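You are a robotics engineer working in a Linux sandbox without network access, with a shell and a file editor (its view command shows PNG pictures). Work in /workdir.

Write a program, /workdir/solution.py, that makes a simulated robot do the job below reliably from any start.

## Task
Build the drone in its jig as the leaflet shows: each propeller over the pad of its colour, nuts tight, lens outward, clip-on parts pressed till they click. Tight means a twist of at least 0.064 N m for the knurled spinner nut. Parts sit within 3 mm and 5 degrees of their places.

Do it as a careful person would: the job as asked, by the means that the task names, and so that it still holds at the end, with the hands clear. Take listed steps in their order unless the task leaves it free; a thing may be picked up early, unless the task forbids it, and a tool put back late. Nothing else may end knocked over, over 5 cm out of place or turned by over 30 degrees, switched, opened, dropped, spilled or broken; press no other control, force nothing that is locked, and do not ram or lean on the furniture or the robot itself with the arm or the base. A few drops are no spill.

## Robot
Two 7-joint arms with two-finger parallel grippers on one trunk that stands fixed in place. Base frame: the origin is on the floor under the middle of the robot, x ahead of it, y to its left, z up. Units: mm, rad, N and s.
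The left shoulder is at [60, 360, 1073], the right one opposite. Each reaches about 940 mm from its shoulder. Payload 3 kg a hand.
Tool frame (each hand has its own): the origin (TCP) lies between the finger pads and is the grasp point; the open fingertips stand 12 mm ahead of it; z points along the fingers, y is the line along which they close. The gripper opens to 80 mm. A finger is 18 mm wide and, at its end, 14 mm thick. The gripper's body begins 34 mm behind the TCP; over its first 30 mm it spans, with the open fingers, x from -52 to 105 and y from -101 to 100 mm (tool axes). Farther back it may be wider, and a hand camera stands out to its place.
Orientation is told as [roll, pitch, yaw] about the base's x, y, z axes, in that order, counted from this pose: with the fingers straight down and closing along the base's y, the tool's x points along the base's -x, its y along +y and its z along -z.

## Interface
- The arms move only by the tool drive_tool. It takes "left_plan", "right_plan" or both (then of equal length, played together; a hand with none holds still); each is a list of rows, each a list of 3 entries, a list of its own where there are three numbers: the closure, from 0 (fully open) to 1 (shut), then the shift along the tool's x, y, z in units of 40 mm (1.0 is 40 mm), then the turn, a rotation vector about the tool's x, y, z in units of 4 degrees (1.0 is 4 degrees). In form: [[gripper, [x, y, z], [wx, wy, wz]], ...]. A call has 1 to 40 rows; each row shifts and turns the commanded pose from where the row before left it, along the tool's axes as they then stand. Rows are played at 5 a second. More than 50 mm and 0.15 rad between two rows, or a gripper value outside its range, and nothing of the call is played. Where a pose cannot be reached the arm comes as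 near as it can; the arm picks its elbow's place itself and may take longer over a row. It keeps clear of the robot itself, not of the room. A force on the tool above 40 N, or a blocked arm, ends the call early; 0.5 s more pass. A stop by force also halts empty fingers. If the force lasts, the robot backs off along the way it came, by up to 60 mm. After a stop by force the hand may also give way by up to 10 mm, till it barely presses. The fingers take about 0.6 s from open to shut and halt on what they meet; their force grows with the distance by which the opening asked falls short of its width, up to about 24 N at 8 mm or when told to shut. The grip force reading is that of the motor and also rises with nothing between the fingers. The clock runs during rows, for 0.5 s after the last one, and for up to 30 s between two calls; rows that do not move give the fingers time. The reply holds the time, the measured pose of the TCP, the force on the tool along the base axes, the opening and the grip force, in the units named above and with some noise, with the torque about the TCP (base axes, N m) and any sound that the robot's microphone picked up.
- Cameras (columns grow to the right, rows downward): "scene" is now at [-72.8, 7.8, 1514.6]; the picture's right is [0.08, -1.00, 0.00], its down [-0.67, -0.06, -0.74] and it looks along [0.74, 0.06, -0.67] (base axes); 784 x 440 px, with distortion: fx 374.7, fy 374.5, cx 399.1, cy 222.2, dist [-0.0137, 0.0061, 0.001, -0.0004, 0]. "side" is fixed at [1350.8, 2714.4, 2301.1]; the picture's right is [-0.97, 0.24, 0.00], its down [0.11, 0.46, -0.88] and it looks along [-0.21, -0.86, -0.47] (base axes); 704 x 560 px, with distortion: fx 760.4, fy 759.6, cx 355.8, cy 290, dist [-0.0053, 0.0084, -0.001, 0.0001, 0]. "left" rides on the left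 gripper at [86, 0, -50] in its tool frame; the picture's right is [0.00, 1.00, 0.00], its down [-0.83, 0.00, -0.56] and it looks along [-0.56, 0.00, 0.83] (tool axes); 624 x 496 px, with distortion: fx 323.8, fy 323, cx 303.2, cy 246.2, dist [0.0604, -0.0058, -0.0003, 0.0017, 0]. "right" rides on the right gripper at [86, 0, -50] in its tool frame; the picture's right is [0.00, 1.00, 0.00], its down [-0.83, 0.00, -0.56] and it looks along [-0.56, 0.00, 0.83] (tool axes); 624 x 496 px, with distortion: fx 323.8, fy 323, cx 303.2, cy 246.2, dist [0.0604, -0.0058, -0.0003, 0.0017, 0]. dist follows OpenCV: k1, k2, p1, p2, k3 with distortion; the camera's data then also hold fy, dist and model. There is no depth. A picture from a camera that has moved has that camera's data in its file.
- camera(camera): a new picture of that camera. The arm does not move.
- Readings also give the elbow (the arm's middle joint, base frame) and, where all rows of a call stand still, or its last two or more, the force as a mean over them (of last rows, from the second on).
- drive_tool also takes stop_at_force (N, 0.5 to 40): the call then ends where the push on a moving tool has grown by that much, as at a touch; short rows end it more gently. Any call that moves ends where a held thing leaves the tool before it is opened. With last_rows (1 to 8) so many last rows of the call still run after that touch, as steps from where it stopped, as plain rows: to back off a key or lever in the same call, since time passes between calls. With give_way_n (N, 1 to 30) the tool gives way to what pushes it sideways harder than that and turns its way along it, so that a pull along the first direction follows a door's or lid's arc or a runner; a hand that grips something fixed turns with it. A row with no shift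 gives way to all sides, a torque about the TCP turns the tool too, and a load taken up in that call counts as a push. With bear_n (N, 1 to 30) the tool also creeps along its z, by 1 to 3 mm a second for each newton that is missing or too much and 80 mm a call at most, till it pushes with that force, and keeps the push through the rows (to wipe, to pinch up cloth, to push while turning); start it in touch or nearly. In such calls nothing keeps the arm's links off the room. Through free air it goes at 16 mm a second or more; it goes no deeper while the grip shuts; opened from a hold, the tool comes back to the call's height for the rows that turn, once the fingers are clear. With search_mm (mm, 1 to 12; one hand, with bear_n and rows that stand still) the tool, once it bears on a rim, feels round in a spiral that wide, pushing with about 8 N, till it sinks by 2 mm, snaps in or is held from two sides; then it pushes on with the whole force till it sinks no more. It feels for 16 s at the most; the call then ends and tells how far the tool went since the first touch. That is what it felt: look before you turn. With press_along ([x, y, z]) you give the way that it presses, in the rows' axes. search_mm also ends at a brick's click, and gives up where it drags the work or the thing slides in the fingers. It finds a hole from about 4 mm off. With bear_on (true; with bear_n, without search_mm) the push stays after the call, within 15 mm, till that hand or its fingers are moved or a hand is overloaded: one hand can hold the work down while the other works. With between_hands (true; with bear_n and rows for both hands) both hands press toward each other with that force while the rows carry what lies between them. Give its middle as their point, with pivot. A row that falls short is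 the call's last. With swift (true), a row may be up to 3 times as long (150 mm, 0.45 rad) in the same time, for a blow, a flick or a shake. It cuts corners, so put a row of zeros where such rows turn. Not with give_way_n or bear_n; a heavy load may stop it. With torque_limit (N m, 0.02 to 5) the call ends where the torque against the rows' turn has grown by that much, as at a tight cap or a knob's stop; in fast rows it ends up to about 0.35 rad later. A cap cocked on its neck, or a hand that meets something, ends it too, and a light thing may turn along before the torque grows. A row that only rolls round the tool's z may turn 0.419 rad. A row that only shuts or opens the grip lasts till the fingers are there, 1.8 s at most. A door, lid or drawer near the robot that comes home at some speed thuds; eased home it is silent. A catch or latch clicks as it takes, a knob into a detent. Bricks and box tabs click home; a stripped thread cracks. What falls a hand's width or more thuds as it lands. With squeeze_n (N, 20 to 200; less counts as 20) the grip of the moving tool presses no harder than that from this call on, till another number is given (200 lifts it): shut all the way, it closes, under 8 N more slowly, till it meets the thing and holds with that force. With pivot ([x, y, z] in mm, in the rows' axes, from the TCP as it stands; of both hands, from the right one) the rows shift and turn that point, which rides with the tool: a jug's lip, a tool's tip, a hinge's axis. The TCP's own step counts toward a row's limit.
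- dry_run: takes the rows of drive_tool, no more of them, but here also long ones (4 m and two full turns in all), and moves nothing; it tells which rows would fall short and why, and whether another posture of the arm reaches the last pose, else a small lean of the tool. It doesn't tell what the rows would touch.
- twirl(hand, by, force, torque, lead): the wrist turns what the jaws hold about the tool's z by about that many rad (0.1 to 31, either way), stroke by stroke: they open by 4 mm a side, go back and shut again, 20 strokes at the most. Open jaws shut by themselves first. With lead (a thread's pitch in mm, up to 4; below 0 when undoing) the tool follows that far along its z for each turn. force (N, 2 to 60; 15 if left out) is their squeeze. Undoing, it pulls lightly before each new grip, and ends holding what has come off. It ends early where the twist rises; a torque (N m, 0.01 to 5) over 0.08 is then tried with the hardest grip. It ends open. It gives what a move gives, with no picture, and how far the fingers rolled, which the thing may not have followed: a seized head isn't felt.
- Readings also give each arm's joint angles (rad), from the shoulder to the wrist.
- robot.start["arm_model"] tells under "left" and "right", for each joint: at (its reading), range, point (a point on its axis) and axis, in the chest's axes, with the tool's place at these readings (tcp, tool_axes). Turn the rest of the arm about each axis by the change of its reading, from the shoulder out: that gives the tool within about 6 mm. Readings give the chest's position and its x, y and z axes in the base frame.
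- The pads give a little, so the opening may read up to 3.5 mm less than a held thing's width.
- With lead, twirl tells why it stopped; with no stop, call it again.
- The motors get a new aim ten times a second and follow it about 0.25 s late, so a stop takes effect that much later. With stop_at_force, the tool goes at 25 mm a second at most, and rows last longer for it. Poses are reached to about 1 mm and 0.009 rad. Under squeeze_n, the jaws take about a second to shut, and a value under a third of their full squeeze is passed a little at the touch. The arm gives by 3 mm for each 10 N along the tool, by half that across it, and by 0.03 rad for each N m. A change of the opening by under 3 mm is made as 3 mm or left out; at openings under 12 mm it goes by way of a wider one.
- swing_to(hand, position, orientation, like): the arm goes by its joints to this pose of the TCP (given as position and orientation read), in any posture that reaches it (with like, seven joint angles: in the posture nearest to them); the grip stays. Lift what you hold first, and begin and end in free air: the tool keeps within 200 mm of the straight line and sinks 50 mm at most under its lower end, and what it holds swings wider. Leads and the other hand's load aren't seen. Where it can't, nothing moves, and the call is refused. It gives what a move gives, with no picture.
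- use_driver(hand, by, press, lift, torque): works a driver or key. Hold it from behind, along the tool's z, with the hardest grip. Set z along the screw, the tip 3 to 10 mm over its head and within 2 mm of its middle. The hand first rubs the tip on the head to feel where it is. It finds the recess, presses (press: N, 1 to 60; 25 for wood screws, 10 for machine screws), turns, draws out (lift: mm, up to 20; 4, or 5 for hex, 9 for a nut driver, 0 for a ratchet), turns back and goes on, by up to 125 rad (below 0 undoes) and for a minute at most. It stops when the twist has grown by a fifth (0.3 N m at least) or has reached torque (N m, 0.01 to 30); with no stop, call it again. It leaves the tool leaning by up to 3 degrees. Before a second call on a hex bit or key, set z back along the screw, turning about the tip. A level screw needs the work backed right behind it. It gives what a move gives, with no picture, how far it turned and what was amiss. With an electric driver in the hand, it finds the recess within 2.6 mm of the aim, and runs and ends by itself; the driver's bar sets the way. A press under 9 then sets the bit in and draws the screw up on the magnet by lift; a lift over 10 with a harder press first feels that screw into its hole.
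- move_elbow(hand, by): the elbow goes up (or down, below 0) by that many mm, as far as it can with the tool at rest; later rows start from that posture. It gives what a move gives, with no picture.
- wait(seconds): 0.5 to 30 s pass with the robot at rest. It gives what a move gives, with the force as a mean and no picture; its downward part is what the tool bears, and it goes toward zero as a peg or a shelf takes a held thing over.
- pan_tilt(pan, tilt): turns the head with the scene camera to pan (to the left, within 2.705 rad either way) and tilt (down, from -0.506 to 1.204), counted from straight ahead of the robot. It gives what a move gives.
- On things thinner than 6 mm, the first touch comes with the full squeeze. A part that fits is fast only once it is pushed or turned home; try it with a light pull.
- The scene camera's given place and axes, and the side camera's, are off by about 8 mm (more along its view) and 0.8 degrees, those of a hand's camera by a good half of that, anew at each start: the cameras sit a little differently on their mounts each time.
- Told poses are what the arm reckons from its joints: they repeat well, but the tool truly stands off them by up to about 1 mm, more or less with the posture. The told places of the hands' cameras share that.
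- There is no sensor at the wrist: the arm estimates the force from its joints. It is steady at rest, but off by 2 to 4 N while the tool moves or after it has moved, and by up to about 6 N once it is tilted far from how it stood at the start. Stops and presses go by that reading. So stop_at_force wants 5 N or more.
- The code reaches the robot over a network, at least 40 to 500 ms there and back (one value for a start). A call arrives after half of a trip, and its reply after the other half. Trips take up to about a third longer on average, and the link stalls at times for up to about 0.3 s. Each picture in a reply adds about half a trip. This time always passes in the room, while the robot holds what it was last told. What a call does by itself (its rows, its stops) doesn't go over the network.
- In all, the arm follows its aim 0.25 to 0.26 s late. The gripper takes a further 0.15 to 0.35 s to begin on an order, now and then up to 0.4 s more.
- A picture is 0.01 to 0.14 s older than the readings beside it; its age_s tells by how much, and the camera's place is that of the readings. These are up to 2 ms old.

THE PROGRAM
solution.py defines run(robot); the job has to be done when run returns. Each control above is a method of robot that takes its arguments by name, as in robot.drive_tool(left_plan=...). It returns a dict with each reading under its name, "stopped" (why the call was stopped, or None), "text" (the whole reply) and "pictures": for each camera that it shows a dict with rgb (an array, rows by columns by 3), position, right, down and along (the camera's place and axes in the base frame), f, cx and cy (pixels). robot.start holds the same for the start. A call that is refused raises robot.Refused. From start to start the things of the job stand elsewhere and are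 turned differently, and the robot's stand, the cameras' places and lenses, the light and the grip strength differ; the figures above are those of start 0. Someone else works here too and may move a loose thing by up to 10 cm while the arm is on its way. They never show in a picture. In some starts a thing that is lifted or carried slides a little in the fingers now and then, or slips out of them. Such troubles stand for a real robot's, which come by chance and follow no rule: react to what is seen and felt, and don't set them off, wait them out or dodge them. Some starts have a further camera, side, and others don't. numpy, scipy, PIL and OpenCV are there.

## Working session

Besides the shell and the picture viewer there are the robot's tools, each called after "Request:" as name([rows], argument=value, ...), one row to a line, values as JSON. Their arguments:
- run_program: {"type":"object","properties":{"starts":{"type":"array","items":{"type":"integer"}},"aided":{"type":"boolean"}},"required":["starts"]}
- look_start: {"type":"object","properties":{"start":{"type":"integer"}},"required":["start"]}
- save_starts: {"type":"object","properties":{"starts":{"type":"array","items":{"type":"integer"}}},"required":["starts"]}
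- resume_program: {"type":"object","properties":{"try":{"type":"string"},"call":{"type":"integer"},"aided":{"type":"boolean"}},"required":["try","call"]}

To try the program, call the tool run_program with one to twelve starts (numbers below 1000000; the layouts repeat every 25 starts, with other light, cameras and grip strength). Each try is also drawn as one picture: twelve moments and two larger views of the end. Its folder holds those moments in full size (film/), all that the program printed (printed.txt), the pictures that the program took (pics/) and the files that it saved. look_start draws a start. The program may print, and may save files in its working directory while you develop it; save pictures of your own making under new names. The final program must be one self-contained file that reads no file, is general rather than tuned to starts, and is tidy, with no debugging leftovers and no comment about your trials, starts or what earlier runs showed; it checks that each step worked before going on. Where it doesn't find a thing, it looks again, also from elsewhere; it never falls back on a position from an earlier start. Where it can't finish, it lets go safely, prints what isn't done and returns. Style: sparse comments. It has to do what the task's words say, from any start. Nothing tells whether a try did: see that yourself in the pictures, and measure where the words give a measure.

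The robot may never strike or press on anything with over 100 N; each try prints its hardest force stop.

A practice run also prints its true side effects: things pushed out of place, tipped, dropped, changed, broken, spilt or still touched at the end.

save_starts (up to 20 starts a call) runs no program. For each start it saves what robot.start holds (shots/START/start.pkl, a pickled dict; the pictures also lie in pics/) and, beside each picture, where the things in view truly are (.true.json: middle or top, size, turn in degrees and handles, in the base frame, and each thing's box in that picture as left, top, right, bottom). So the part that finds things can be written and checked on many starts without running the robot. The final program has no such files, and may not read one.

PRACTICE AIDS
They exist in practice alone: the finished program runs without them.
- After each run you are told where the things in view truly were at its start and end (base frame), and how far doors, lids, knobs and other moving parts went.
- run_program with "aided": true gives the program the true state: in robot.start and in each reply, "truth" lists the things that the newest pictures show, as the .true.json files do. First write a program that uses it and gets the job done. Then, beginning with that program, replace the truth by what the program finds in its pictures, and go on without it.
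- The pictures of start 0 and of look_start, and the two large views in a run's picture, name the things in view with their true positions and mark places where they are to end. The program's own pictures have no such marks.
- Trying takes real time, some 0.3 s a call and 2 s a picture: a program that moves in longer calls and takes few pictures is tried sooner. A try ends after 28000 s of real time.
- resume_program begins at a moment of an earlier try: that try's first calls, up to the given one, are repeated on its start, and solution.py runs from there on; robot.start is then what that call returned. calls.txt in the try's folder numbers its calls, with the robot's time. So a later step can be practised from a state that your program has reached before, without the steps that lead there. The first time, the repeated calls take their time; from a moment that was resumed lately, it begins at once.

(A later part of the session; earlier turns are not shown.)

```bash
cd /workdir && ls && wc -l src/*.py && cat dev/mk.sh && cat dev/res.py && ls runs | tail -20
```

```text
__pycache__
dev
old
pics
runs
shots
solution.py
src
start0
v
  220 src/a_head.py
  237 src/b_models.py
  282 src/c_vision.py
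  180 src/d_arm.py
  212 src/e_plan.py
  297 src/f_bench.py
  392 src/g_job.py
 1820 total
#!/bin/bash
# mk.sh: debug build; mk.sh final: clean build
cd /workdir; if [ "$1" = final ]; then cat src/*.py > solution.py; else cat src/*.py dev/debug.py $1 > solution.py; fi; python3 -m py_compile solution.py
# res.py RUN CALL "install x" "STOP step": builds a debug solution that resumes with the state logged at that look
import sys,pickle,zlib,base64,os
L=pickle.load(open(f'/workdir/runs/{sys.argv[1]}/log.pkl','rb')); c=int(sys.argv[2])
l=[l for l in L['looks'] if l['call']==c][0]
blob=base64.b64encode(zlib.compress(pickle.dumps(dict(state=l['state'],step=sys.argv[3],call=c)))).decode()
open('/workdir/dev/ex_res.py','w').write(f'\nRESUME={blob!r}\nSTOP_AFTER={sys.argv[4]!r}\n')
os.system('/workdir/dev/mk.sh dev/ex_res.py')
024_start53
024_start55
024_start57
024_start59
024_start61
024_start63
024_start65
024_start67
024_start70
024_start73
025_start55
026_start65
026_start67
026_start70
026_start73
026_start76
026_start78
026_start81
026_start84
027_start65
```

```bash
cd /workdir && cat src/a_head.py src/b_models.py
```

```text
"""Builds the drone in its jig as the leaflet shows.

Things are found by fitting their known shapes to the hand cameras' pictures. The far half of the
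jig is out of reach of an upright hand, so parts are taken and set with the hand leaning outward.
Units: mm, N, s, and degrees unless a name says otherwise.
"""
import contextlib
import copy
import itertools
from collections import Counter
from dataclasses import dataclass, replace
from operator import attrgetter

import cv2
import numpy as np
from scipy.spatial.distance import cdist
from scipy.spatial.transform import Rotation

X, Y, Z = np.eye(3)


# ---------------------------------------------------------------- poses (4 x 4 matrices)

def rigid(position=(0, 0, 0), axes=np.eye(3)):
    pose = np.eye(4)
    pose[:3, :3], pose[:3, 3] = axes, position
    return pose


def shift(x=0.0, y=0.0, z=0.0):
    return rigid((x, y, z))


def turn(x=0.0, y=0.0, z=0.0):
    return rigid(axes=Rotation.from_rotvec([x, y, z], degrees=True).as_matrix())


def raised(pose, height):
    return shift(z=height) @ pose


def levelled(pose):
    return shift(*pose[:3, 3]) @ turn(z=yaw_of(pose))


def nudge(six):
    return shift(*six[:3]) @ turn(*six[3:])


def nudge_about(pose, six):
    """The pose shifted along, and turned in place about, the base's axes."""
    return rigid(pose[:3, 3] + six[:3], turn(*six[3:])[:3, :3] @ pose[:3, :3])


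def inv(pose):
    return rigid(-pose[:3, :3].T @ pose[:3, 3], pose[:3, :3].T)


def apply(pose, points):
    return np.asarray(points) @ pose[:3, :3].T + pose[:3, 3]


def unit(v):
    return v / np.maximum(np.linalg.norm(v, axis=-1, keepdims=True), 1e-9)


def dot(a, b):
    return (a * b).sum(-1)


def wrap(angle, period=360.0):
    return np.add(angle, period / 2) % period - period / 2


def yaw_of(pose):
    return np.degrees(np.arctan2(pose[1, 0] - pose[0, 1], pose[0, 0] + pose[1, 1]))


def tilt_of(pose):
    return np.degrees(np.arccos(np.clip(pose[2, 2], -1, 1)))


def turn_between(a, b):
    return Rotation.from_matrix(a[:3, :3].T @ b[:3, :3]).as_rotvec(degrees=True)


def distance(a, b):
    return np.linalg.norm(a[:3, 3] - b[:3, 3])


# ---------------------------------------------------------------- shapes

def loft(colour, outlines, heights, pose=np.eye(4)):
    """A convex solid through outlines at these heights."""
    return colour, [apply(pose, np.c_[ring, np.full(len(ring), z)]) for ring, z in zip(outlines, heights)]


def prism(colour, outline, z0, z1, pose=np.eye(4)):
    return loft(colour, [outline, outline], [z0, z1], pose)


def rectangle(x0, x1, y0, y1):
    return np.array([[x0, y0], [x1, y0], [x1, y1], [x0, y1]], float)


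def box(colour, length, width, z0, z1, at=(0, 0), pose=np.eye(4)):
    return prism(colour, rectangle(-length / 2, length / 2, -width / 2, width / 2) + at, z0, z1, pose)


def turned(colour, profile, at=(0, 0), pose=np.eye(4)):
    """A round solid from its (radius, height) pairs."""
    radii, heights = np.transpose(profile)
    angles = np.linspace(0, 2 * np.pi, 20 if radii.max() > 4 else 12, endpoint=False)
    return loft(colour, [r * np.c_[np.cos(angles), np.sin(angles)] + at for r in radii], heights, pose)


def rod(colour, radius, z0, z1, at=(0, 0), pose=np.eye(4)):
    return turned(colour, [(radius, z0), (radius, z1)], at, pose)


class Shape:
    """Convex solids, with points along their edges and spots on the faces that have the key colour."""

    def __init__(self, solids, key="", spacing=1.5):
        self.made_of, self.spacing = solids, spacing
        self.colours = np.array([colour for colour, _ in solids])
        self.corners = np.vstack([np.vstack(rings) for _, rings in solids])
        normals, offsets, faces, edges, spots, self.solids, self.hulls = [], [], [], [], [], [], []
        first = 0
        for index, (colour, rings) in enumerate(solids):
            n, bands, base = len(rings[0]), len(rings) - 1, len(normals)
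            middle = np.vstack(rings).mean(0)
            sides = [np.array([a[i - 1], a[i], b[i], b[i - 1]]) for a, b in zip(rings, rings[1:]) for i in range(n)]
            for face in sides + [rings[0], rings[-1]]:
                centre = face.mean(0)
                area = np.cross(face - centre, np.roll(face, -1, 0) - centre).sum(0)
                normal = unit(area) * np.sign(area @ (centre - middle))
                if colour == key:
                    spots += [(*p, np.linalg.norm(area) / len(face)) for p in (face + centre) / 2]
                normals.append(normal)
                offsets.append(normal @ centre)
                faces.append((*centre, np.linalg.norm(area)))
            for k in range(bands + 1):
                for i in range(n):
                    corner, side = first + k * n, base + k * n
                    below = side - n + i if k else base + bands * n
                    above = side + i if k < bands else base + bands * n + 1
                    edges.append((corner + (i - 1) % n, corner + i, below, above, index))
                    if k < bands:
                        edges.append((corner + i, corner + n + i, side + i, side + (i + 1) % n, index))
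            radius = np.linalg.norm(np.vstack(rings) - middle, axis=1).max()
            self.solids.append((slice(base, len(normals)), middle, radius))
            self.hulls.append(np.vstack(rings))
            first += (bands + 1) * n
        self.normals, self.offsets = np.array(normals), np.array(offsets)
        self.middle = (self.corners.min(0) + self.corners.max(0)) / 2
        self.radius = np.linalg.norm(self.corners - self.middle, axis=1).max()
        spots = np.reshape(spots, (-1, 4))
        covered = np.cumsum(spots[:, 3])
        self.key = key
        self.key_spots = spots[np.searchsorted(covered, np.linspace(0.01, 0.99, 48) * covered[-1]), :3] if key else spots[:, :3]
        joined = (cdist(faces, faces) < 1e-6).sum(1) > 1
        edges = np.array([edge for edge in edges if not joined[list(edge[2:4])].any()])
        length = np.linalg.norm(self.corners[edges[:, 1]] - self.corners[edges[:, 0]], axis=1)
        counts = np.maximum(np.round(length / spacing), length > 0.5).astype(int)
        self.edges = np.repeat(edges, counts, axis=0)
        self.along = np.concatenate([(np.arange(n) + 0.5) / max(n, 1) for n in counts])[:, None]
        start, end = self.corners[self.edges[:, 0]], self.corners[self.edges[:, 1]]
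        self.points, self.tangents = start + self.along * (end - start), unit(end - start)

    def moved(self, pose):
        return Shape([(colour, [apply(pose, ring) for ring in rings]) for colour, rings in self.made_of], self.key, self.spacing)

    def lowest(self, pose):
        return apply(pose, self.corners)[:, 2].min()

    def highest(self, pose):
        return apply(pose, self.corners)[:, 2].max()

    def cast(self, eye, rays):
        """Distance along each ray to the first solid, and that solid's colour."""
        depth, colour = np.full(len(rays), np.inf), np.full(len(rays), "", dtype=self.colours.dtype)
        gaps = self.offsets - self.normals @ eye
        for (faces, middle, radius), own in zip(self.solids, self.colours):
            to = middle - eye
            near = np.flatnonzero(to @ to - (rays @ to) ** 2 < radius ** 2)
            if len(near):
                slope = rays[near] @ self.normals[faces].T
                t = gaps[faces] / np.where(abs(slope) < 1e-9, 1e-9, slope)
                enter = np.where(slope < 0, t, 0).max(1)
                hit = (enter < np.where(slope >= 0, t, np.inf).min(1)) & (enter < depth[near])
                depth[near[hit]], colour[near[hit]] = enter[hit], own
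        return depth, colour

    def outline(self, eye, others=()):
        """Indices of the edge points that show from eye, and how many would without the other bodies."""
        front = self.normals @ eye > self.offsets
        a, b = self.edges[:, 2], self.edges[:, 3]
        rim = front[a] != front[b]
        crease = front[a] & front[b] & ((self.normals[a] * self.normals[b]).sum(1) < 0.6)
        index = np.flatnonzero(rim | crease)
        sight = self.points[index] - eye
        outward = unit(np.cross(sight, self.tangents[index]))
        outward *= np.sign(((self.normals[a] + self.normals[b])[index] * outward).sum(1))[:, None]
        rays, own = unit(sight + 0.4 * outward * rim[index, None]), np.linalg.norm(sight, axis=1)
        depth, colour = self.cast(eye, rays)
        seam = rim[index] & (colour == self.colours[self.edges[index, 4]]) & (depth < own + 2)
        bare = (depth > own - 1.2) & ~seam
        return index[bare & (cast_all(others, eye, rays) > own - 1.2)], bare.sum()


def cast_all(bodies, eye, rays):
    """Distance along each ray to the first of the bodies, which are (shape, pose) pairs."""
    depth = np.full(len(rays), np.inf)
    for shape, pose in bodies:
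        to = apply(pose, shape.middle) - eye
        near = np.flatnonzero(to @ to - (rays @ to) ** 2 < shape.radius ** 2)
        if len(near):
            depth[near] = np.minimum(depth[near], shape.cast(apply(inv(pose), eye), rays[near] @ pose[:3, :3])[0])
    return depth


# ---------------------------------------------------------------- the kit (z up from each part's foot)

PADS = {"far left": ((84.6, 94.6), "teal"), "far right": ((84.6, -94.6), "orange"),
        "near right": ((-84.6, -94.6), "teal"), "near left": ((-84.6, 94.6), "orange")}
STACK_X, CAMERA_X, BATTERY_X, ANTENNA_X, POST_PITCH = -15.9, -65.7, 49.8, 96.7, 15.2
TABLE, MAT, JIG_TOP = -39.3, -33.6, -32.0
TABLE_FRONT, TABLE_SIDE = -237, 410
LEAFLET_WIDTH, LEAFLET_LEAN = 412, turn(y=25)
NUT_LEAD = 0.8


def walls(length, width, thickness, height, x):
    return ([box("grey", thickness, width, 0, height, (x + s * (length - thickness) / 2, 0)) for s in (1, -1)]
            + [box("grey", length, thickness, 0, height, (x, s * (width - thickness) / 2)) for s in (1, -1)])


def bore(radius, z, at=(0, 0)):
    return rod("hole", radius, z, z + 0.05, at)


def frame_shape():
    """The drone's frame: z = 0 is the top of its plate, the nose points along -x."""
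    solids = [prism("black", rectangle(-81.5, 105.3, -26.75, 26.75), -3.5, 0), rod("brass", 3, 0, 7.9, (ANTENNA_X, 0))]
    for (x, y), colour in PADS.values():
        outward = turn(z=np.degrees(np.arctan2(y, x)))
        solids += [prism("black", rectangle(32, np.hypot(x, y) - 16.5, -6.85, 6.85), -4.1, -0.4, outward),
                   rod(colour, 17.4, -5.2, 0.2, (x, y)),
                   turned("steel", [(2.4, 0.2), (2.4, 33.6), (1.5, 36.2)], (x, y)),
                   rod("brass", 1.45, 0, 22.5, (STACK_X + POST_PITCH * np.sign(x), POST_PITCH * np.sign(y)))]
    return Shape(solids + walls(67.9, 41, 2.6, 8.4, BATTERY_X) + walls(26, 26, 2.8, 5.5, CAMERA_X), spacing=2)


def jig_shape():
    cups = [box("white", 20, 20, JIG_TOP, -16, at) for at in itertools.product((55, -55), (62, -62))]
    tabs = [box("steel", 34, 34, TABLE, -28, (0, y)) for y in (101, -101)]
    return Shape([box("white", 158, 178, TABLE, JIG_TOP)] + cups + tabs, spacing=20)


def board_shape(colour):
    solids = [box(colour, 37.9, 37.9, 3.3, 4.8), box("black", 10.2, 10.2, 4.8, 5.6)]
    for side in range(4):
        corner = apply(turn(z=90 * side), (POST_PITCH, POST_PITCH, 0))[:2]
        solids += [rod("grommet", 4.1, 0, 7.8, corner), bore(1.75, 7.8, corner),
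                   box("white", 4.1, 14, 4.8, 7.1, (16.9, 0), turn(z=90 * side))]
    return Shape(solids, colour)


def camera_shape():
    lens = rod("black", 5.8, 9.2, 18.5, pose=shift(z=13.4) @ turn(y=-90))
    return Shape([box("blue", 18.4, 18.4, 0, 20.5), lens], "blue")


def canopy_shape():
    foot = rectangle(-23.6, 23.6, -23.6, 23.6)
    hollow = box("hole", 41, 41, -0.4, 0)
    return Shape([loft("white", [foot, foot, 0.71 * foot], [0, 24.5, 33]), rod("black", 2.9, 33, 37.5), hollow], "white")


def battery_shape():
    foot, top = rectangle(-29.95, 29.95, -16.6, 16.6), rectangle(-28.9, 28.9, -15.55, 15.55)
    band = [rectangle(20.6, 29.97, -16.62, 16.62), rectangle(20.6, 28.9, -15.55, 15.55)]
    bands = [loft("black", band, [26.25, 27.33], turn(z=end)) for end in (0, 180)]
    return Shape([loft("yellow", [foot, foot, top], [0, 26.25, 27.3]), bore(6.8, 27.3)] + bands, "yellow")


def propeller_shape(colour, hand):
    stations = [(6, 3.6, 2.85), (18, 7.6, 3.4), (36, 8.6, 2.6), (54.6, 6.1, 1.35), (63.3, 2.0, 0.45)]
    rings = [np.array([(x * half, y, 5.2 - hand * x * rise + z) for x, z in rectangle(-1, 1, -0.4, 0.4)])
             for y, half, rise in stations]
    blades = [(colour, [apply(side, inner), apply(side, outer)])
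              for side in (turn(), turn(z=180)) for inner, outer in zip(rings, rings[1:])]
    return Shape([rod(colour, 7, 0, 9.5), bore(2.9, 9.5)] + blades, colour)


def nut_shape():
    cone = turned("steel", [(7.75, 12.1), (6.85, 15), (5.1, 18), (2.1, 21)])
    return Shape([rod("steel", 7.85, 0, 12.1), cone, rod("tip", 2.1, 21, 21.05), bore(2.6, -0.05)], "steel", 1.0)


def motor_shape():
    return Shape([rod("black", 13.5, 0, 4), rod("red", 13.65, 4, 18.8), bore(2.75, 18.8)], "red")


def antenna_shape():
    return Shape([rod("brass", 5.9, 0, 12.8), bore(3.4, 12.8), rod("black", 2.4, 12.8, 50), rod("red", 7.85, 50, 65.7)], "red")


def finger_shape(opening):
    tip = np.array([(8.65, -5.2), (8.65, 9.7), (6, 12), (-6, 12), (-8.65, 9.7), (-8.65, -5.2)])
    sideways = np.eye(4)[[0, 2, 1, 3]]
    solids = []
    for side in (1, -1):
        pose = np.diag([1, side, 1, 1]) @ shift(y=opening / 2)
        solids += [prism("pad", tip, 0, 9.35, pose @ sideways), prism("white", tip, 9.35, 14.1, pose @ sideways),
                   loft("white", [rectangle(-9.5, 9.5, 18.5, 27), rectangle(-8.65, 8.65, 8.1, 15.4)], [-23, -5.2], pose),
                   prism("white", rectangle(-10.5, 10.5, 12, 28), -38, -23, pose)]
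    return Shape(solids)


ROUND = tuple(range(0, 360, 10))
TILTS, STEEP_TILTS = (0, 8, 15, 21, 27, 32, 37, 41, 45), (-30, -24, -19, -14, 0, 10, 20, 30, 38, 45, 50, 58)


@dataclass(eq=False)
class Grip:
    """A way to hold a part: floors are heights of the fingers' lowest corner over its foot, sides are the
    directions that the hand may lean toward, and backs move the fingers against that direction."""
    width: float
    opening: float
    floors: tuple
    sides: tuple = ROUND
    backs: tuple = (0,)
    cost: float = 0
    rough: bool = False

    @property
    def fingers(self):
        """In a rough grip the part may turn and let the fingers shut further."""
        return finger_points(0 if self.rough else self.width, self.opening)


@dataclass(eq=False)
class Part:
    """period: the turn after which it looks the same (0 if round); proud: the most that a light push leaves it
    over its seat; pin: its foot's height over the mat, if it comes on a pin; falls: the ways that it may
    fall over; rest: for a fallen part, the pose of the upright one in its axes."""
    kind: str
    shape: Shape
    period: float
    grips: list
    clicks: bool = False
    proud: float = 3
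    pin: float = None
    falls: tuple = ()
    rest: np.ndarray = None

    @property
    def bladed(self):
        return "propeller" in self.kind

    @property
    def on_edge(self):
        return self.bladed and self.rest is not None and tilt_of(self.rest) > 55

    def rough_grips(self):
        """Grips that are only good enough to get the upright part out of a tight spot."""
        first = self.grips[0]
        floors = np.linspace(first.floors[0], min(self.shape.highest(np.eye(4)) - 4, first.floors[-1] + 6), 3)
        return grips_all_round(self.shape, floors, 20) if self.rest is None else []

    def fallen(self, tip, side):
        """The part tipped over toward x, with the place to grip it over the origin."""
        middle = np.maximum(self.shape.middle, [-np.inf, -np.inf, self.grips[0].floors[0] + 4])
        rest = turn(y=tip) @ turn(z=side) @ shift(*-middle)
        rest = raised(rest, -self.shape.lowest(rest))
        shape = self.shape.moved(rest)
        floors = np.unique(np.maximum(shape.middle[2] - [12, 8, 5, 0], 1.5).round(1))
        return Part(self.kind, shape, 360, grips_all_round(shape, floors, 0), rest=rest)

    def tippings(self):
        """Turns that bring the fallen part upright, or from its head onto its side, and a cost for each.
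        A turn may stop short where the part drops the rest of the way."""
        upright, tip = PARTS[self.kind], tilt_of(self.rest)
        goals = [turn(y=-tip) @ self.rest]
        if tip > 135:
            goals = [turn(y=90) @ turn(z=side + spin) for tip, side in upright.falls if tip == 90
                     for spin in range(0, 360, upright.period or 45)]
        for goal, short in itertools.product(goals, (0, 10, 20, 26)):
            corners = (upright.shape.corners - upright.shape.middle) @ (turn(y=1.35 * short) @ goal)[:3, :3].T
            if not short or corners[corners[:, 2].argmin(), 0] > 0:
                yield turn(y=short) @ goal @ inv(self.rest), 0.3 * short


def grips_all_round(shape, floors, cost):
    grips = []
    for side, back in itertools.product(np.arange(0, 360, 22.5), (0, 20, 40)):
        along, across, _ = apply(shift(back) @ turn(z=-side), shape.points[shape.points[:, 2] > floors[0]]).T
        between = across[abs(along) < 9]
        if along.min() < -4 and len(between) and abs(between.min() + between.max()) < 6:
            opening = 2 * abs(across[abs(along) < 12]).max() + 12
            if opening < 80:
                grips.append(Grip(np.ptp(between), opening, floors, (side,), (back,), cost + 25 * (side % 180 > 0), True))
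    return grips


FRAME, JIG = frame_shape(), jig_shape()
PINS = {0: Shape([rod("steel", 2, 0, 7)]), 7.8: Shape([rod("steel", 5, 0, 7.8), rod("steel", 2, 7.8, 15)])}
LEAFLET = Shape([box("white", 4, LEAFLET_WIDTH + 20, 0, 295, pose=LEAFLET_LEAN)], spacing=20)
SQUARE, LENGTHWISE = (0, 90, 180, 270), (0, 180)
SIDEWAYS, UPSIDE_DOWN = (90, 0), (180, 0)
BOARD_GRIPS = [Grip(38, 52, (2,), SQUARE)]
HUB_GRIPS = [Grip(14, 32, (2,), (90, 270)), Grip(14, 44, (2,), (68, 112, 248, 292), cost=2),
             Grip(14, 54, (2,), (45, 135, 225, 315), cost=4)]
PARTS = {part.kind: part for part in [
    Part("power board", board_shape("purple"), 90, BOARD_GRIPS),
    Part("flight board", board_shape("green"), 90, BOARD_GRIPS),
    Part("nose camera", camera_shape(), 360, [Grip(18.5, 36, (8.5,), LENGTHWISE)], True, 3.5,
         falls=(SIDEWAYS, (90, 90), (90, 270), UPSIDE_DOWN)),
    Part("canopy", canopy_shape(), 90, [Grip(47, 60, (10, 14), SQUARE), Grip(5.8, 24, (33.5,), cost=8)], True, 4,
         falls=(SIDEWAYS, (156, 0))),
    Part("battery", battery_shape(), 180, [Grip(33.5, 48, (11, 15, 19), LENGTHWISE, (0, 10, 20))], True, 7,
         falls=((90, 90), SIDEWAYS, UPSIDE_DOWN)),
    Part("motor", motor_shape(), 0, [Grip(27.3, 42, (4, 9))], pin=0, falls=(SIDEWAYS, UPSIDE_DOWN)),
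    Part("orange propeller", propeller_shape("orange", 1), 180, HUB_GRIPS, pin=7.8, falls=((45, 0), SIDEWAYS)),
    Part("teal propeller", propeller_shape("teal", -1), 180, HUB_GRIPS, pin=7.8, falls=((45, 0), SIDEWAYS)),
    Part("nut", nut_shape(), 0, [Grip(15.7, 28, (2.5,))], False, 7.2, 0, (SIDEWAYS,)),
    Part("puck", Shape([rod("black", 12.9, 0, 11.8)], "black"), 0, [Grip(25.8, 40, (2.5,))], True, 3.3, 0, (SIDEWAYS,)),
    Part("antenna", antenna_shape(), 0, [Grip(15.7, 32, (48,))], True, 5, 0, (SIDEWAYS,)),
]}
FALLEN = {kind: [part.fallen(*fall) for fall in part.falls] for kind, part in PARTS.items()}


@dataclass(eq=False)
class Step:
    """seat: the part's place in the frame's axes; entry: how far over it the part meets its guides."""
    name: str
    kind: str
    seat: np.ndarray
    entry: float
    spins: bool = False


MOTORS = [Step(f"{pad} motor", "motor", shift(*at, 0.2), 36, True) for pad, (at, _) in PADS.items()]
PROPELLERS = [Step(f"{pad} propeller", f"{colour} propeller", shift(*at, 19), 17.2, True) for pad, (at, colour) in PADS.items()]
NUTS = [Step(f"{pad} nut", "nut", shift(*at, 28.5), 7.7, True) for pad, (at, _) in PADS.items()]
STEPS = [
    Step("power board", "power board", shift(STACK_X), 22.5),
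    Step("flight board", "flight board", shift(STACK_X, 0, 8), 14.5),
    Step("nose camera", "nose camera", shift(CAMERA_X), 5.5),
    Step("canopy", "canopy", shift(STACK_X), 23),
    Step("battery", "battery", shift(BATTERY_X, 0, 0.6), 8.4),
    *MOTORS, *PROPELLERS, *NUTS,
    Step("antenna", "antenna", shift(ANTENNA_X), 7.9, True),
    Step("puck", "puck", shift(STACK_X, 0, 33), 4.5, True),
]
```

```bash
cd /workdir && cat src/c_vision.py src/d_arm.py
```

```text
# ---------------------------------------------------------------- pictures

TOLD_CAMERA = rigid((86, 0, -50), np.array([[0, -0.8274, -0.5617], [1, 0, 0], [0, -0.5617, 0.8274]]))

# hue, how far it may be off, range of saturation, range of brightness
COLOURS = {"orange": (26, 14, 0.42, 2, 0.25, 2), "teal": (185, 17, 0.42, 2, 0.2, 2), "yellow": (52, 14, 0.38, 2, 0.35, 2),
           "red": (0, 16, 0.45, 2, 0.12, 2), "blue": (220, 20, 0.42, 2, 0.15, 2), "purple": (268, 32, 0.16, 2, 0.15, 2),
           "green": (105, 45, 0.22, 2, 0.12, 2), "white": (0, 999, -1, 0.22, 0.55, 2), "black": (0, 999, -1, 0.45, -1, 0.36),
           "steel": (0, 999, -1, 0.26, 0.2, 2)}


class View:
    """A hand camera's picture, with the tool's pose and the opening it was taken at."""

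    def __init__(self, picture, tool, opening, mount):
        self.tool, self.camera = tool, tool @ mount
        self.fingers = finger_shape(opening), self.tool
        self.focal = np.array([picture["f"], picture.get("fy", picture["f"])])
        self.centre = np.array([picture["cx"], picture["cy"]])
        self.dist = np.array(picture.get("dist", np.zeros(5)), float)
        self.rgb = picture["rgb"][:, :, :3].astype(np.float32)
        self.size = np.array(self.rgb.shape[1::-1])
        self.smooth = cv2.GaussianBlur(self.rgb, (0, 0), 0.6)
        self.maps = {}

    def remounted(self, mount):
        view = copy.copy(self)
        view.camera = self.tool @ mount
        return view

    def structure(self, blur):
        """Products of the colour gradients (xx, xy, yy) at each pixel, with soft shadows filtered out."""
        if blur not in self.maps:
            fine, coarse = (cv2.GaussianBlur(self.rgb, (0, 0), width) for width in (blur, 2.5 * blur))
            gy, gx = np.gradient((fine - coarse) * blur, axis=(0, 1))
            self.maps[blur] = np.dstack([(a * b).sum(2) for a, b in ((gx, gx), (gx, gy), (gy, gy))])
        return self.maps[blur]

    def likeness(self, colour):
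        if colour not in self.maps:
            hue, off, s0, s1, v0, v1 = COLOURS[colour]
            h, s, v = cv2.split(cv2.cvtColor(self.smooth / 255, cv2.COLOR_RGB2HSV))
            margins = (off - abs(wrap(h - hue))) / 10, np.minimum(s - s0, s1 - s) / 0.12, np.minimum(v - v0, v1 - v) / 0.12
            self.maps[colour] = np.prod(np.clip(0.5 + np.array(margins), 0, 1), axis=0)
        return self.maps[colour]

    def project(self, points):
        local = apply(inv(self.camera), points)
        x, y = (np.clip(local[..., i] / np.maximum(local[..., 2], 1.0), -1.6, 1.6) for i in (0, 1))
        k1, k2, p1, p2, k3 = self.dist
        r2 = x * x + y * y
        radial = 1 + r2 * (k1 + r2 * (k2 + r2 * k3))
        bent = np.stack([x * radial + 2 * p1 * x * y + p2 * (r2 + 2 * x * x),
                         y * radial + p1 * (r2 + 2 * y * y) + 2 * p2 * x * y], -1)
        return bent * self.focal + self.centre

    def rays(self, pixels):
        flat = cv2.undistortPoints(((pixels - self.centre) / self.focal)[:, None], np.eye(3), self.dist)[:, 0]
        return unit(np.c_[flat, np.ones(len(flat))]) @ self.camera[:3, :3].T

    def shows(self, pixels, margin=3):
        return ((pixels > margin) & (pixels < self.size - 1 - margin)).all(-1)

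    def sees(self, points, others):
        """Which points lie in the picture with nothing in front of them."""
        sight = points - self.camera[:3, 3]
        free = cast_all([*others, self.fingers], self.camera[:3, 3], unit(sight)) > np.linalg.norm(sight, axis=1) - 0.3
        return free & self.shows(self.project(points))

    def outline(self, shape, pose, others, margin=3):
        """The shape's edge points that show, their directions, and the share of them that nothing hides."""
        back = inv(pose)
        index, whole = shape.outline(apply(back, self.camera[:3, 3]), [(s, back @ p) for s, p in [*others, self.fingers]])
        index = index[self.shows(self.project(apply(pose, shape.points[index])), margin)]
        return shape.points[index], shape.tangents[index], len(index) / max(whole, 1)


def sample(image, pixels):
    count = pixels.size // 2
    rows = np.zeros((count // 500 + 1, 500, 2), np.float32)
    rows.reshape(-1, 2)[:count] = pixels.reshape(-1, 2)
    values = cv2.remap(image, rows, None, cv2.INTER_LINEAR, borderMode=cv2.BORDER_REPLICATE)
    return values.reshape(-1, *image.shape[2:])[:count].reshape(pixels.shape[:-1] + image.shape[2:])


class Match:
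    """The picture's edges next to a shape's outline."""

    def __init__(self, view, shape, pose, others, reach):
        self.points, tangents, _ = view.outline(shape, pose, others, reach + 2)
        pixels = view.project(apply(pose, self.points))
        tangent = unit(view.project(apply(pose, self.points + 0.1 * tangents)) - pixels)
        self.normal = tangent[:, ::-1] * [-1, 1]
        self.found, self.weight = pixels, np.zeros(len(pixels))
        if len(pixels) == 0:
            return
        steps = np.arange(-reach - 1, reach + 1.01, 0.5)
        line = pixels[:, None] + steps[None, :, None] * self.normal[:, None]
        profile = sum(sample(view.smooth, line + s * tangent[:, None]) for s in (-1.2, 0, 1.2)) / 3
        slope = np.linalg.norm(profile[:, 2:] - profile[:, :-2], axis=2)
        low, mid, high = slope[:, :-2], slope[:, 1:-1], slope[:, 2:]
        steps = steps[2:-2]
        merit = np.sqrt(mid) * ((mid >= low) & (mid > high)) * np.exp(-0.7 * (steps / reach) ** 2)
        rows, best = np.arange(len(pixels)), merit.argmax(1)
        low, mid, high = low[rows, best], mid[rows, best], high[rows, best]
        fine = np.clip(0.25 * (high - low) / np.maximum(2 * mid - low - high, 1e-3), -0.25, 0.25)
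        self.found = pixels + (steps[best] + fine)[:, None] * self.normal
        self.weight = np.clip((mid - 4) / 14, 0, 1) * (merit[rows, best] > 0)

    def errors(self, view, pose):
        return ((view.project(apply(pose, self.points)) - self.found) * self.normal).sum(1)


def refine(scene, spread, reaches=(5, 3, 2), start=0):
    """Fits the numbers of scene(numbers) -> [(view, shape, pose, other bodies)], each expected at 0 with the given
    spread. Returns them and the share of the outlines that lies on the pictures' edges."""
    spread = np.asarray(spread, float)
    numbers = np.zeros(len(spread)) + start
    for reach in reaches:
        matches = [Match(*sight, reach) for sight in scene(numbers)]
        weight = np.concatenate([m.weight for m in matches])
        if len(weight) < 12:
            return numbers, 0.0

        def errors(values):
            return np.concatenate([m.errors(view, pose) for m, (view, _, pose, _) in zip(matches, scene(values))])

        error = errors(numbers)
        slopes = np.array([(errors(numbers + 0.01 * e) - error) / 0.01 for e in np.eye(len(spread))]).T
        step = np.zeros(len(spread))
        for scale in np.geomspace(reach / 2, reach / 5, 6):
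            w = 0.25 * weight / (1 + ((error + slopes @ step) / scale) ** 2) ** 2
            step = -np.linalg.solve((slopes.T * w) @ slopes + np.diag(spread ** -2),
                                    (slopes.T * w) @ error + numbers / spread ** 2)
        numbers = numbers + step
    return numbers, float(np.mean((abs(errors(numbers)) < 1.0) * (weight > 0.15)))


def grid(*axes):
    return np.stack(np.meshgrid(*axes, indexing="ij"), -1).reshape(-1, len(axes))


def span(half, step):
    count = int(np.ceil(half / step))
    return np.arange(-count, count + 1) * step


def sweep(view, shape, pose, others, offsets=np.zeros((1, 3)), blur=0.7, most=150):
    """How well outline and colour agree with the picture, with the shape shifted by each offset (base axes)."""
    points, tangents, shown = view.outline(shape, pose, others)
    if len(points) < 8 or shown < 0.15:
        return np.zeros(len(offsets))
    thin = slice(None, None, 1 + len(points) // most)
    points, ahead = apply(pose, points[thin]), apply(pose, points[thin] + 0.1 * tangents[thin])
    tx, ty = unit(view.project(ahead) - view.project(points)).T
    xx, xy, yy = np.moveaxis(sample(view.structure(blur), view.project(points + offsets[:, None])), -1, 0)
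    along = xx * tx * tx + 2 * xy * tx * ty + yy * ty * ty
    score = ((xx + yy - 2 * along) / (xx + yy + 1.5 * np.sqrt(xx + yy) + 0.2)).mean(1)
    spots = apply(pose, shape.key_spots)
    spots = spots[view.sees(spots, [*others, (shape, pose)])]
    if len(spots) > 2:
        score *= 0.2 + 0.8 * sample(view.likeness(shape.key), view.project(spots + offsets[:, None])).mean(1)
    return score


def locate(views, shape, poses, others, offsets, spread, blur=0.8):
    """The best of the poses, shifted by the best offset and refined, and its score; spread is in the base's axes."""
    scores = np.array([sum(sweep(view, shape, pose, others, offsets, blur) for view in views) for pose in poses])
    which, where = np.unravel_index(scores.argmax(), scores.shape)
    rough = shift(*offsets[where]) @ poses[which]
    numbers, share = refine(lambda numbers: [(view, shape, nudge_about(rough, numbers), others) for view in views], spread)
    pose = nudge_about(rough, numbers)
    return pose, np.sqrt(share) * np.mean([sweep(view, shape, pose, others) for view in views])


def search(view, shape, rests, places, others):
    """Where the shape shows, lying in one of its rests on one of the places: [(score, pose)], best first."""
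    height = np.mean([apply(rest, shape.key_spots)[:, 2].mean() for rest in rests])
    middles = places + height * Z
    hollow = 50 * (shape.key == "white")
    tinted = cv2.dilate(view.likeness(shape.key), np.ones((9 + hollow, 9 + hollow)))
    edged = cv2.dilate(view.structure(1.1)[..., ::2].sum(2), np.ones((31 + hollow // 2, 31 + hollow // 2)))
    pixels = view.project(middles)
    keep = np.flatnonzero(view.shows(pixels) & (sample(tinted, pixels) > 0.5) & (sample(edged, pixels) > 8))
    places = places[keep[view.sees(middles[keep], others)]]
    tiles, seeds = places // [50, 50, 20] @ [1e6, 1e3, 1], []
    for tile in np.unique(tiles):
        own = places[tiles == tile]
        middle = own.mean(0)
        for rest in rests:
            scores = sweep(view, shape, shift(*middle) @ rest, others, own - middle, 1.1, 80)
            seeds.append((scores.max(), shift(*own[scores.argmax()]) @ rest))
    found = []
    for _, seed in apart([s for s in seeds if s[0] > 0.2], shape, 12)[:8]:
        pose, score = locate([view], shape, [seed], others, grid(span(3, 0.75), span(3, 0.75), [0]), [2, 2, 1, 0.1, 0.1, 4])
        found.append((score * min(1, 1.5 * view.outline(shape, pose, others)[2]), pose))
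    return apart(found, shape, 12)


def apart(scored, shape, gap):
    """The best of (score, pose) pairs, less those within gap of a better one."""
    kept = []
    for score, pose in sorted(scored, key=lambda pair: -pair[0]):
        if all(np.linalg.norm(apply(pose, shape.middle) - apply(other, shape.middle)) > gap for _, other in kept):
            kept.append((score, pose))
    return kept


def blobs(view, colour):
    """Rays to the largest roundish patches of a colour."""
    _, _, stats, middles = cv2.connectedComponentsWithStats((view.likeness(colour) > 0.5).astype(np.uint8))
    width, height, area = stats[:, 2:].T
    keep = np.flatnonzero((area > 60) & (area > 0.4 * np.maximum(width, height) ** 2) & (width < view.size[0] / 3))
    keep = keep[np.argsort(-area[keep])][:6]
    return view.rays(middles[keep]) if len(keep) else np.zeros((0, 3))


def find_frame(view):
    """The frame's pose from three of its coloured pads, or None."""
    eye, rays, guesses = view.camera[:3, 3], {colour: blobs(view, colour) for colour in ("orange", "teal")}, []
    for pads in itertools.combinations(PADS.values(), 3):
        model = np.array([complex(*at) for at, _ in pads])
        for three in itertools.product(*(rays[colour][rays[colour][:, 2] < -0.2] for _, colour in pads)):
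            seen = np.array([complex(*(ray[:2] / -ray[2])) for ray in three])
            if seen.std() > 0.02:
                factor, origin = np.polyfit(seen, model, 1)
                miss, drop = abs(factor * seen + origin - model).max(), abs(factor)
                foot = -origin / factor * drop
                guesses.append((miss, shift(*eye) @ shift(foot.real, foot.imag, -drop) @ turn(z=-np.angle(factor, True))))
    fits = [locate([view], FRAME, [pose], [], grid(span(4, 2), span(4, 2), span(6, 3)), [3, 3, 5, 0.7, 0.7, 2], 1.6)
            for miss, pose in sorted(guesses, key=lambda pair: pair[0])[:8] if miss < 9]
    pose, score = max(fits, key=lambda pair: pair[1], default=(None, 0))
    return pose if score > 0.25 else None


def find_leaflet(views, frame):
    """The leaflet's pose behind the frame, from its white rim against what lies round it."""
    half = LEAFLET_WIDTH / 2
    rim = np.array([(y, 0, 0, 1) for y in np.arange(8 - half, half, 16)]
                   + [(s * half, z, -s, 0) for s in (1, -1) for z in np.arange(8, 130, 12)])
    inner, outer = (apply(LEAFLET_LEAN, np.c_[np.zeros(len(rim)), rim[:, :2] + d * rim[:, 2:]]) for d in (5, -6))
    whites = []
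    for view in views:
        white = cv2.GaussianBlur(view.rgb.min(2) / 255, (0, 0), 1.5)
        shape, tool = view.fingers
        for corners in np.split(view.project(apply(tool, shape.corners)), 2):
            cv2.fillConvexPoly(white, cv2.convexHull(corners.astype(np.int32)), np.nan)
        white[[0, -1]] = white[:, [0, -1]] = np.nan
        whites.append(white)
    places = apply(frame, grid(np.arange(90, 330, 4), span(320, 8), [TABLE]))
    best = []
    for yaw in yaw_of(frame) + span(24, 2):
        score = 0
        for view, white in zip(views, whites):
            a, b = (sample(white, view.project(places[:, None] + apply(turn(z=yaw), side))) for side in (inner, outer))
            score = score + np.nansum(np.clip(a - b, -0.25, 0.25), axis=1)
        best.append((score.max(), shift(*places[score.argmax()]) @ turn(z=yaw)))
    score, pose = max(best, key=lambda pair: pair[0])
    return pose if score > 4 else None


def fit_fingers(view):
    """The camera's mount, roughly, from where the fingers show."""
    shape, tool = view.fingers
    bare = view.remounted(TOLD_CAMERA)
    bare.fingers = shape, shift(z=1e4)
    offsets = grid(span(13, 1.3), span(13, 1.3), span(28, 2)) @ bare.camera[:3, :3].T
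    pose, _ = locate([bare], shape, [tool], [], offsets, [2, 2, 2, 0.1, 0.1, 0.1], 2.0)
    return inv(pose) @ bare.camera


def calibrate(views, mount, frame):
    """The camera's mount and the frame's pose that suit all views of the frame and the fingers."""
    def scene(numbers):
        placed = [view.remounted(mount @ nudge(numbers[:6])) for view in views]
        return ([(view, FRAME, nudge_about(frame, numbers[6:]), []) for view in placed]
                + [(view, *view.fingers, []) for view in placed[:2]])

    numbers, share = refine(scene, [3, 3, 3, 0.7, 0.7, 0.7, 5, 5, 5, 0.1, 0.1, 2], (9, 7, 5, 4, 3, 2, 2))
    return mount @ nudge(numbers[:6]), nudge_about(frame, numbers[6:]), share


# ---------------------------------------------------------------- arms

DOWN = rigid(axes=np.diag([-1.0, 1, -1]))
PAD_MIDDLE, FINGERTIP, SHUT = 3.4, 12.0, 0.7
UPPER_ARM, FOREARM, MOST_STRETCH, LEAST_BEND, MOST_TWIST = 326.6, 392.8, 706, 13, 100
STILL = [[0, 0, 0], [0, 0, 0]]


class Trouble(Exception):
    """Something went wrong that a new look and a new try may mend."""


def lean(azimuth, tilt):
    """The tool's turn with its camera toward the azimuth and its fingers leaning that way."""
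    return turn(z=azimuth) @ turn(y=-tilt) @ turn(z=180) @ DOWN


def pinch(floor, tilt, back=0.0):
    """The tool, leaning toward x, with the pads round the z axis and their lowest corner at the floor."""
    height = floor + 8.6 * np.cos(np.radians(tilt)) + 9 * abs(np.sin(np.radians(tilt)))
    return shift(-back, 0, height) @ lean(0, tilt) @ shift(z=-PAD_MIDDLE)


class Posture:
    """How an arm with its elbow up stands for each of the tool's poses."""

    def __init__(self, sign, poses):
        shoulder, z = np.array([60, 360 * sign, 1073]), poses[:, :3, 2]
        crossing = poses[:, :3, 3] - 207 * z
        forearm = unit(crossing - shoulder - 200 * Z)
        for _ in range(5):
            across = unit(forearm - dot(forearm, z)[:, None] * z)
            wrist = crossing - 88 * across
            self.stretch, line = np.linalg.norm(wrist - shoulder, axis=1), unit(wrist - shoulder)
            cosine = (self.stretch ** 2 + FOREARM ** 2 - UPPER_ARM ** 2) / (2 * self.stretch * FOREARM)
            dip = np.arccos(np.clip(cosine, -1, 1))[:, None] + np.radians(12.1)
            forearm = np.cos(dip) * line - np.sin(dip) * unit(Z - line[:, 2:] * line)
        x, sideways = poses[:, :3, 0], unit(np.cross(forearm, z))
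        self.outward = unit(line * [1, 1, 0])
        self.bend = np.degrees(np.arccos(dot(forearm, z)))
        self.roll = wrap(sign * np.degrees(np.arctan2(dot(np.cross(across, x), z), -dot(across, x))) + 60) - 60
        tilt = np.degrees(np.arccos(np.clip(-z[:, 2], -1, 1)))
        self.spare_roll = np.minimum(self.roll + 206 + 0.55 * tilt, 105 - self.roll)
        self.twist = np.degrees(np.arccos(np.clip(dot(sideways, unit(np.cross(Z, forearm))), -1, 1)))
        self.spare = np.min([MOST_STRETCH - self.stretch, 1.5 * (self.bend - LEAST_BEND), 2 * self.spare_roll,
                             0.6 * (MOST_TWIST - self.twist)], axis=0)
        self.joints = np.stack([crossing + 70 * z, crossing, wrist, wrist + 70 * sideways, wrist - 70 * sideways], 1)


class Arm:
    """Keeps track of the commanded pose (aim), which is what the rows act on."""

    def __init__(self, robot, side):
        self.robot, self.side, self.sign = robot, side, 1 if side == "left" else -1
        self.reply, self.clicks = robot.start, 0
        self.mount, self.closure, self.load = TOLD_CAMERA, 0.0, None
        self.aim = self.pose

    def read(self, name):
        return np.array(self.reply[f"{self.side}_{name}"], float)

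    @property
    def pose(self):
        axes = Rotation.from_euler("xyz", self.read("orientation")).as_matrix()
        return rigid(self.read("position"), axes) @ DOWN

    @property
    def width(self):
        return float(self.read("grip_width"))

    @property
    def holds(self):
        lost = "left the tool" in str(self.reply.get("stopped"))
        return self.load is not None and not lost and self.width > max(self.load.grip.width - 6, SHUT)

    @property
    def lag(self):
        """How far the tool stays over its aim."""
        return self.pose[2, 3] - self.aim[2, 3]

    def look(self):
        return View(self.robot.camera(camera=self.side)["pictures"][self.side], self.pose, self.width, self.mount)

    def rows(self, poses, step=40):
        rows = []
        for pose in poses:
            spin, way = turn_between(self.aim, pose), (pose - self.aim)[:3, 3]
            only_rolls = np.abs([*spin[:2], *(way @ pose[:3, :2])]).max() < 1e-6
            count = int(max(np.linalg.norm(way) / step, np.linalg.norm(spin) / (23.9 if only_rolls else 8.5))) + 1
            for i in range(count):
                axes = (self.aim @ turn(*spin * i / count))[:3, :3]
                rows.append([self.closure, (way @ axes / count / 40).tolist(), (spin / count / 4).tolist()])
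            self.aim = pose
        return rows

    def can_follow(self, poses):
        rows = copy.copy(self).rows(poses)
        return len(rows) <= 40 and "fall short" not in self.robot.dry_run(**{f"{self.side}_plan": rows})["text"]

    def jaw_row(self, opening):
        self.closure = float(np.clip(1 - opening / 80, 0, 1))
        return [[self.closure, *STILL]]

    def drive(self, rows, **options):
        """Plays the rows and tells whether they all ran."""
        for first in range(0, len(rows), 40):
            self.reply = self.robot.drive_tool(**{f"{self.side}_plan": rows[first:first + 40]}, **options)
            self.clicks += any(word in str(self.reply.get("heard")) for word in ("snap", "click"))
            if self.reply["stopped"]:
                self.aim = self.pose
                return False
        return True

    def resync(self):
        """Draws the aim toward the measured pose; only where nothing pushes on the tool."""
        pose = self.pose
        share = 1.0 if distance(pose, self.aim) > 1.8 else 0.35
        self.aim = nudge_about(self.aim, [*share * (pose - self.aim)[:3, 3], 0, 0, 0])
        self.aim = self.aim @ turn(*share * turn_between(self.aim, pose))

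    def move(self, *poses, step=40, **options):
        """A move through free air that has to arrive."""
        for path in (poses, poses[-1:]):
            if not self.drive(self.rows(path, step) + [[self.closure, *STILL]], **options):
                raise Trouble(f"the {self.side} arm was stopped: {self.reply['stopped']}")
            miss = distance(self.pose, poses[-1]) + 1.5 * np.linalg.norm(turn_between(self.pose, poses[-1]))
            self.resync()
            if miss < 4:
                return
            if miss > 40:
                break
            self.aim = self.pose
        self.aim = self.pose
        raise Trouble(f"the {self.side} arm fell {miss:.0f} mm short")

    def push(self, pose, step=3, **options):
        """A move that may meet something."""
        return self.drive(self.rows([pose], step), **options)

    def relax(self):
        self.push(self.pose)

    def grip(self, opening):
        self.drive(self.jaw_row(opening))
        if opening > 0:
            self.aim = self.pose

    def raise_elbow(self):
        """Swings the shoulder back where it has turned over and left the elbow hanging."""
        joints = self.read("joint angles")
        if abs(joints[2]) > 0.8:
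            with contextlib.suppress(self.robot.Refused):
                self.reply = self.robot.swing_to(hand=self.side, position=self.read("position").tolist(),
                                                 orientation=self.read("orientation").tolist(),
                                                 like=[-0.25, 0.25, 0, 2, 0, 0.9, joints[6]])
                self.aim = self.pose

    def route(self, start, goal):
        """Poses from start to goal that keep the arm within its reach and the last joint off its stops."""
        def swung(z):
            swing = unit(np.cross(start[:3, 2], z)) * np.arccos(np.clip(z @ start[:3, 2], -1, 1))[..., None]
            return Rotation.from_rotvec(swing).as_matrix() @ start[:3, :3]

        ends = Posture(self.sign, np.array([start, goal]))
        twist, needed = turn_between(rigid(axes=swung(goal[:3, 2])), goal)[2], self.sign * (ends.roll[0] - ends.roll[1])
        twist = needed + wrap(twist - needed)
        angle = np.hypot(twist, np.degrees(np.linalg.norm((goal - start)[:3, 2])))
        share = np.linspace(0, 1, int(max(distance(start, goal) / 36, angle / 7.8)) + 2)[:, None]
        poses = start + share[:, None] * (goal - start)
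        for _ in range(15):
            poses[:, :3, 2] = unit(poses[:, :3, 2])
            posture = Posture(self.sign, poses)
            over = posture.stretch - max(MOST_STRETCH - 4, *ends.stretch)
            straight = posture.bend < min(LEAST_BEND + 4, *ends.bend) - 0.01
            poses[:, :3, 3] -= np.maximum(over, 0)[:, None] * posture.outward
            poses[:, :3, 2] -= 0.035 * straight[:, None] * posture.outward
        poses[:, :3, :3] = swung(unit(poses[:, :3, 2])) @ Rotation.from_euler("z", share * twist, True).as_matrix()
        return poses
```

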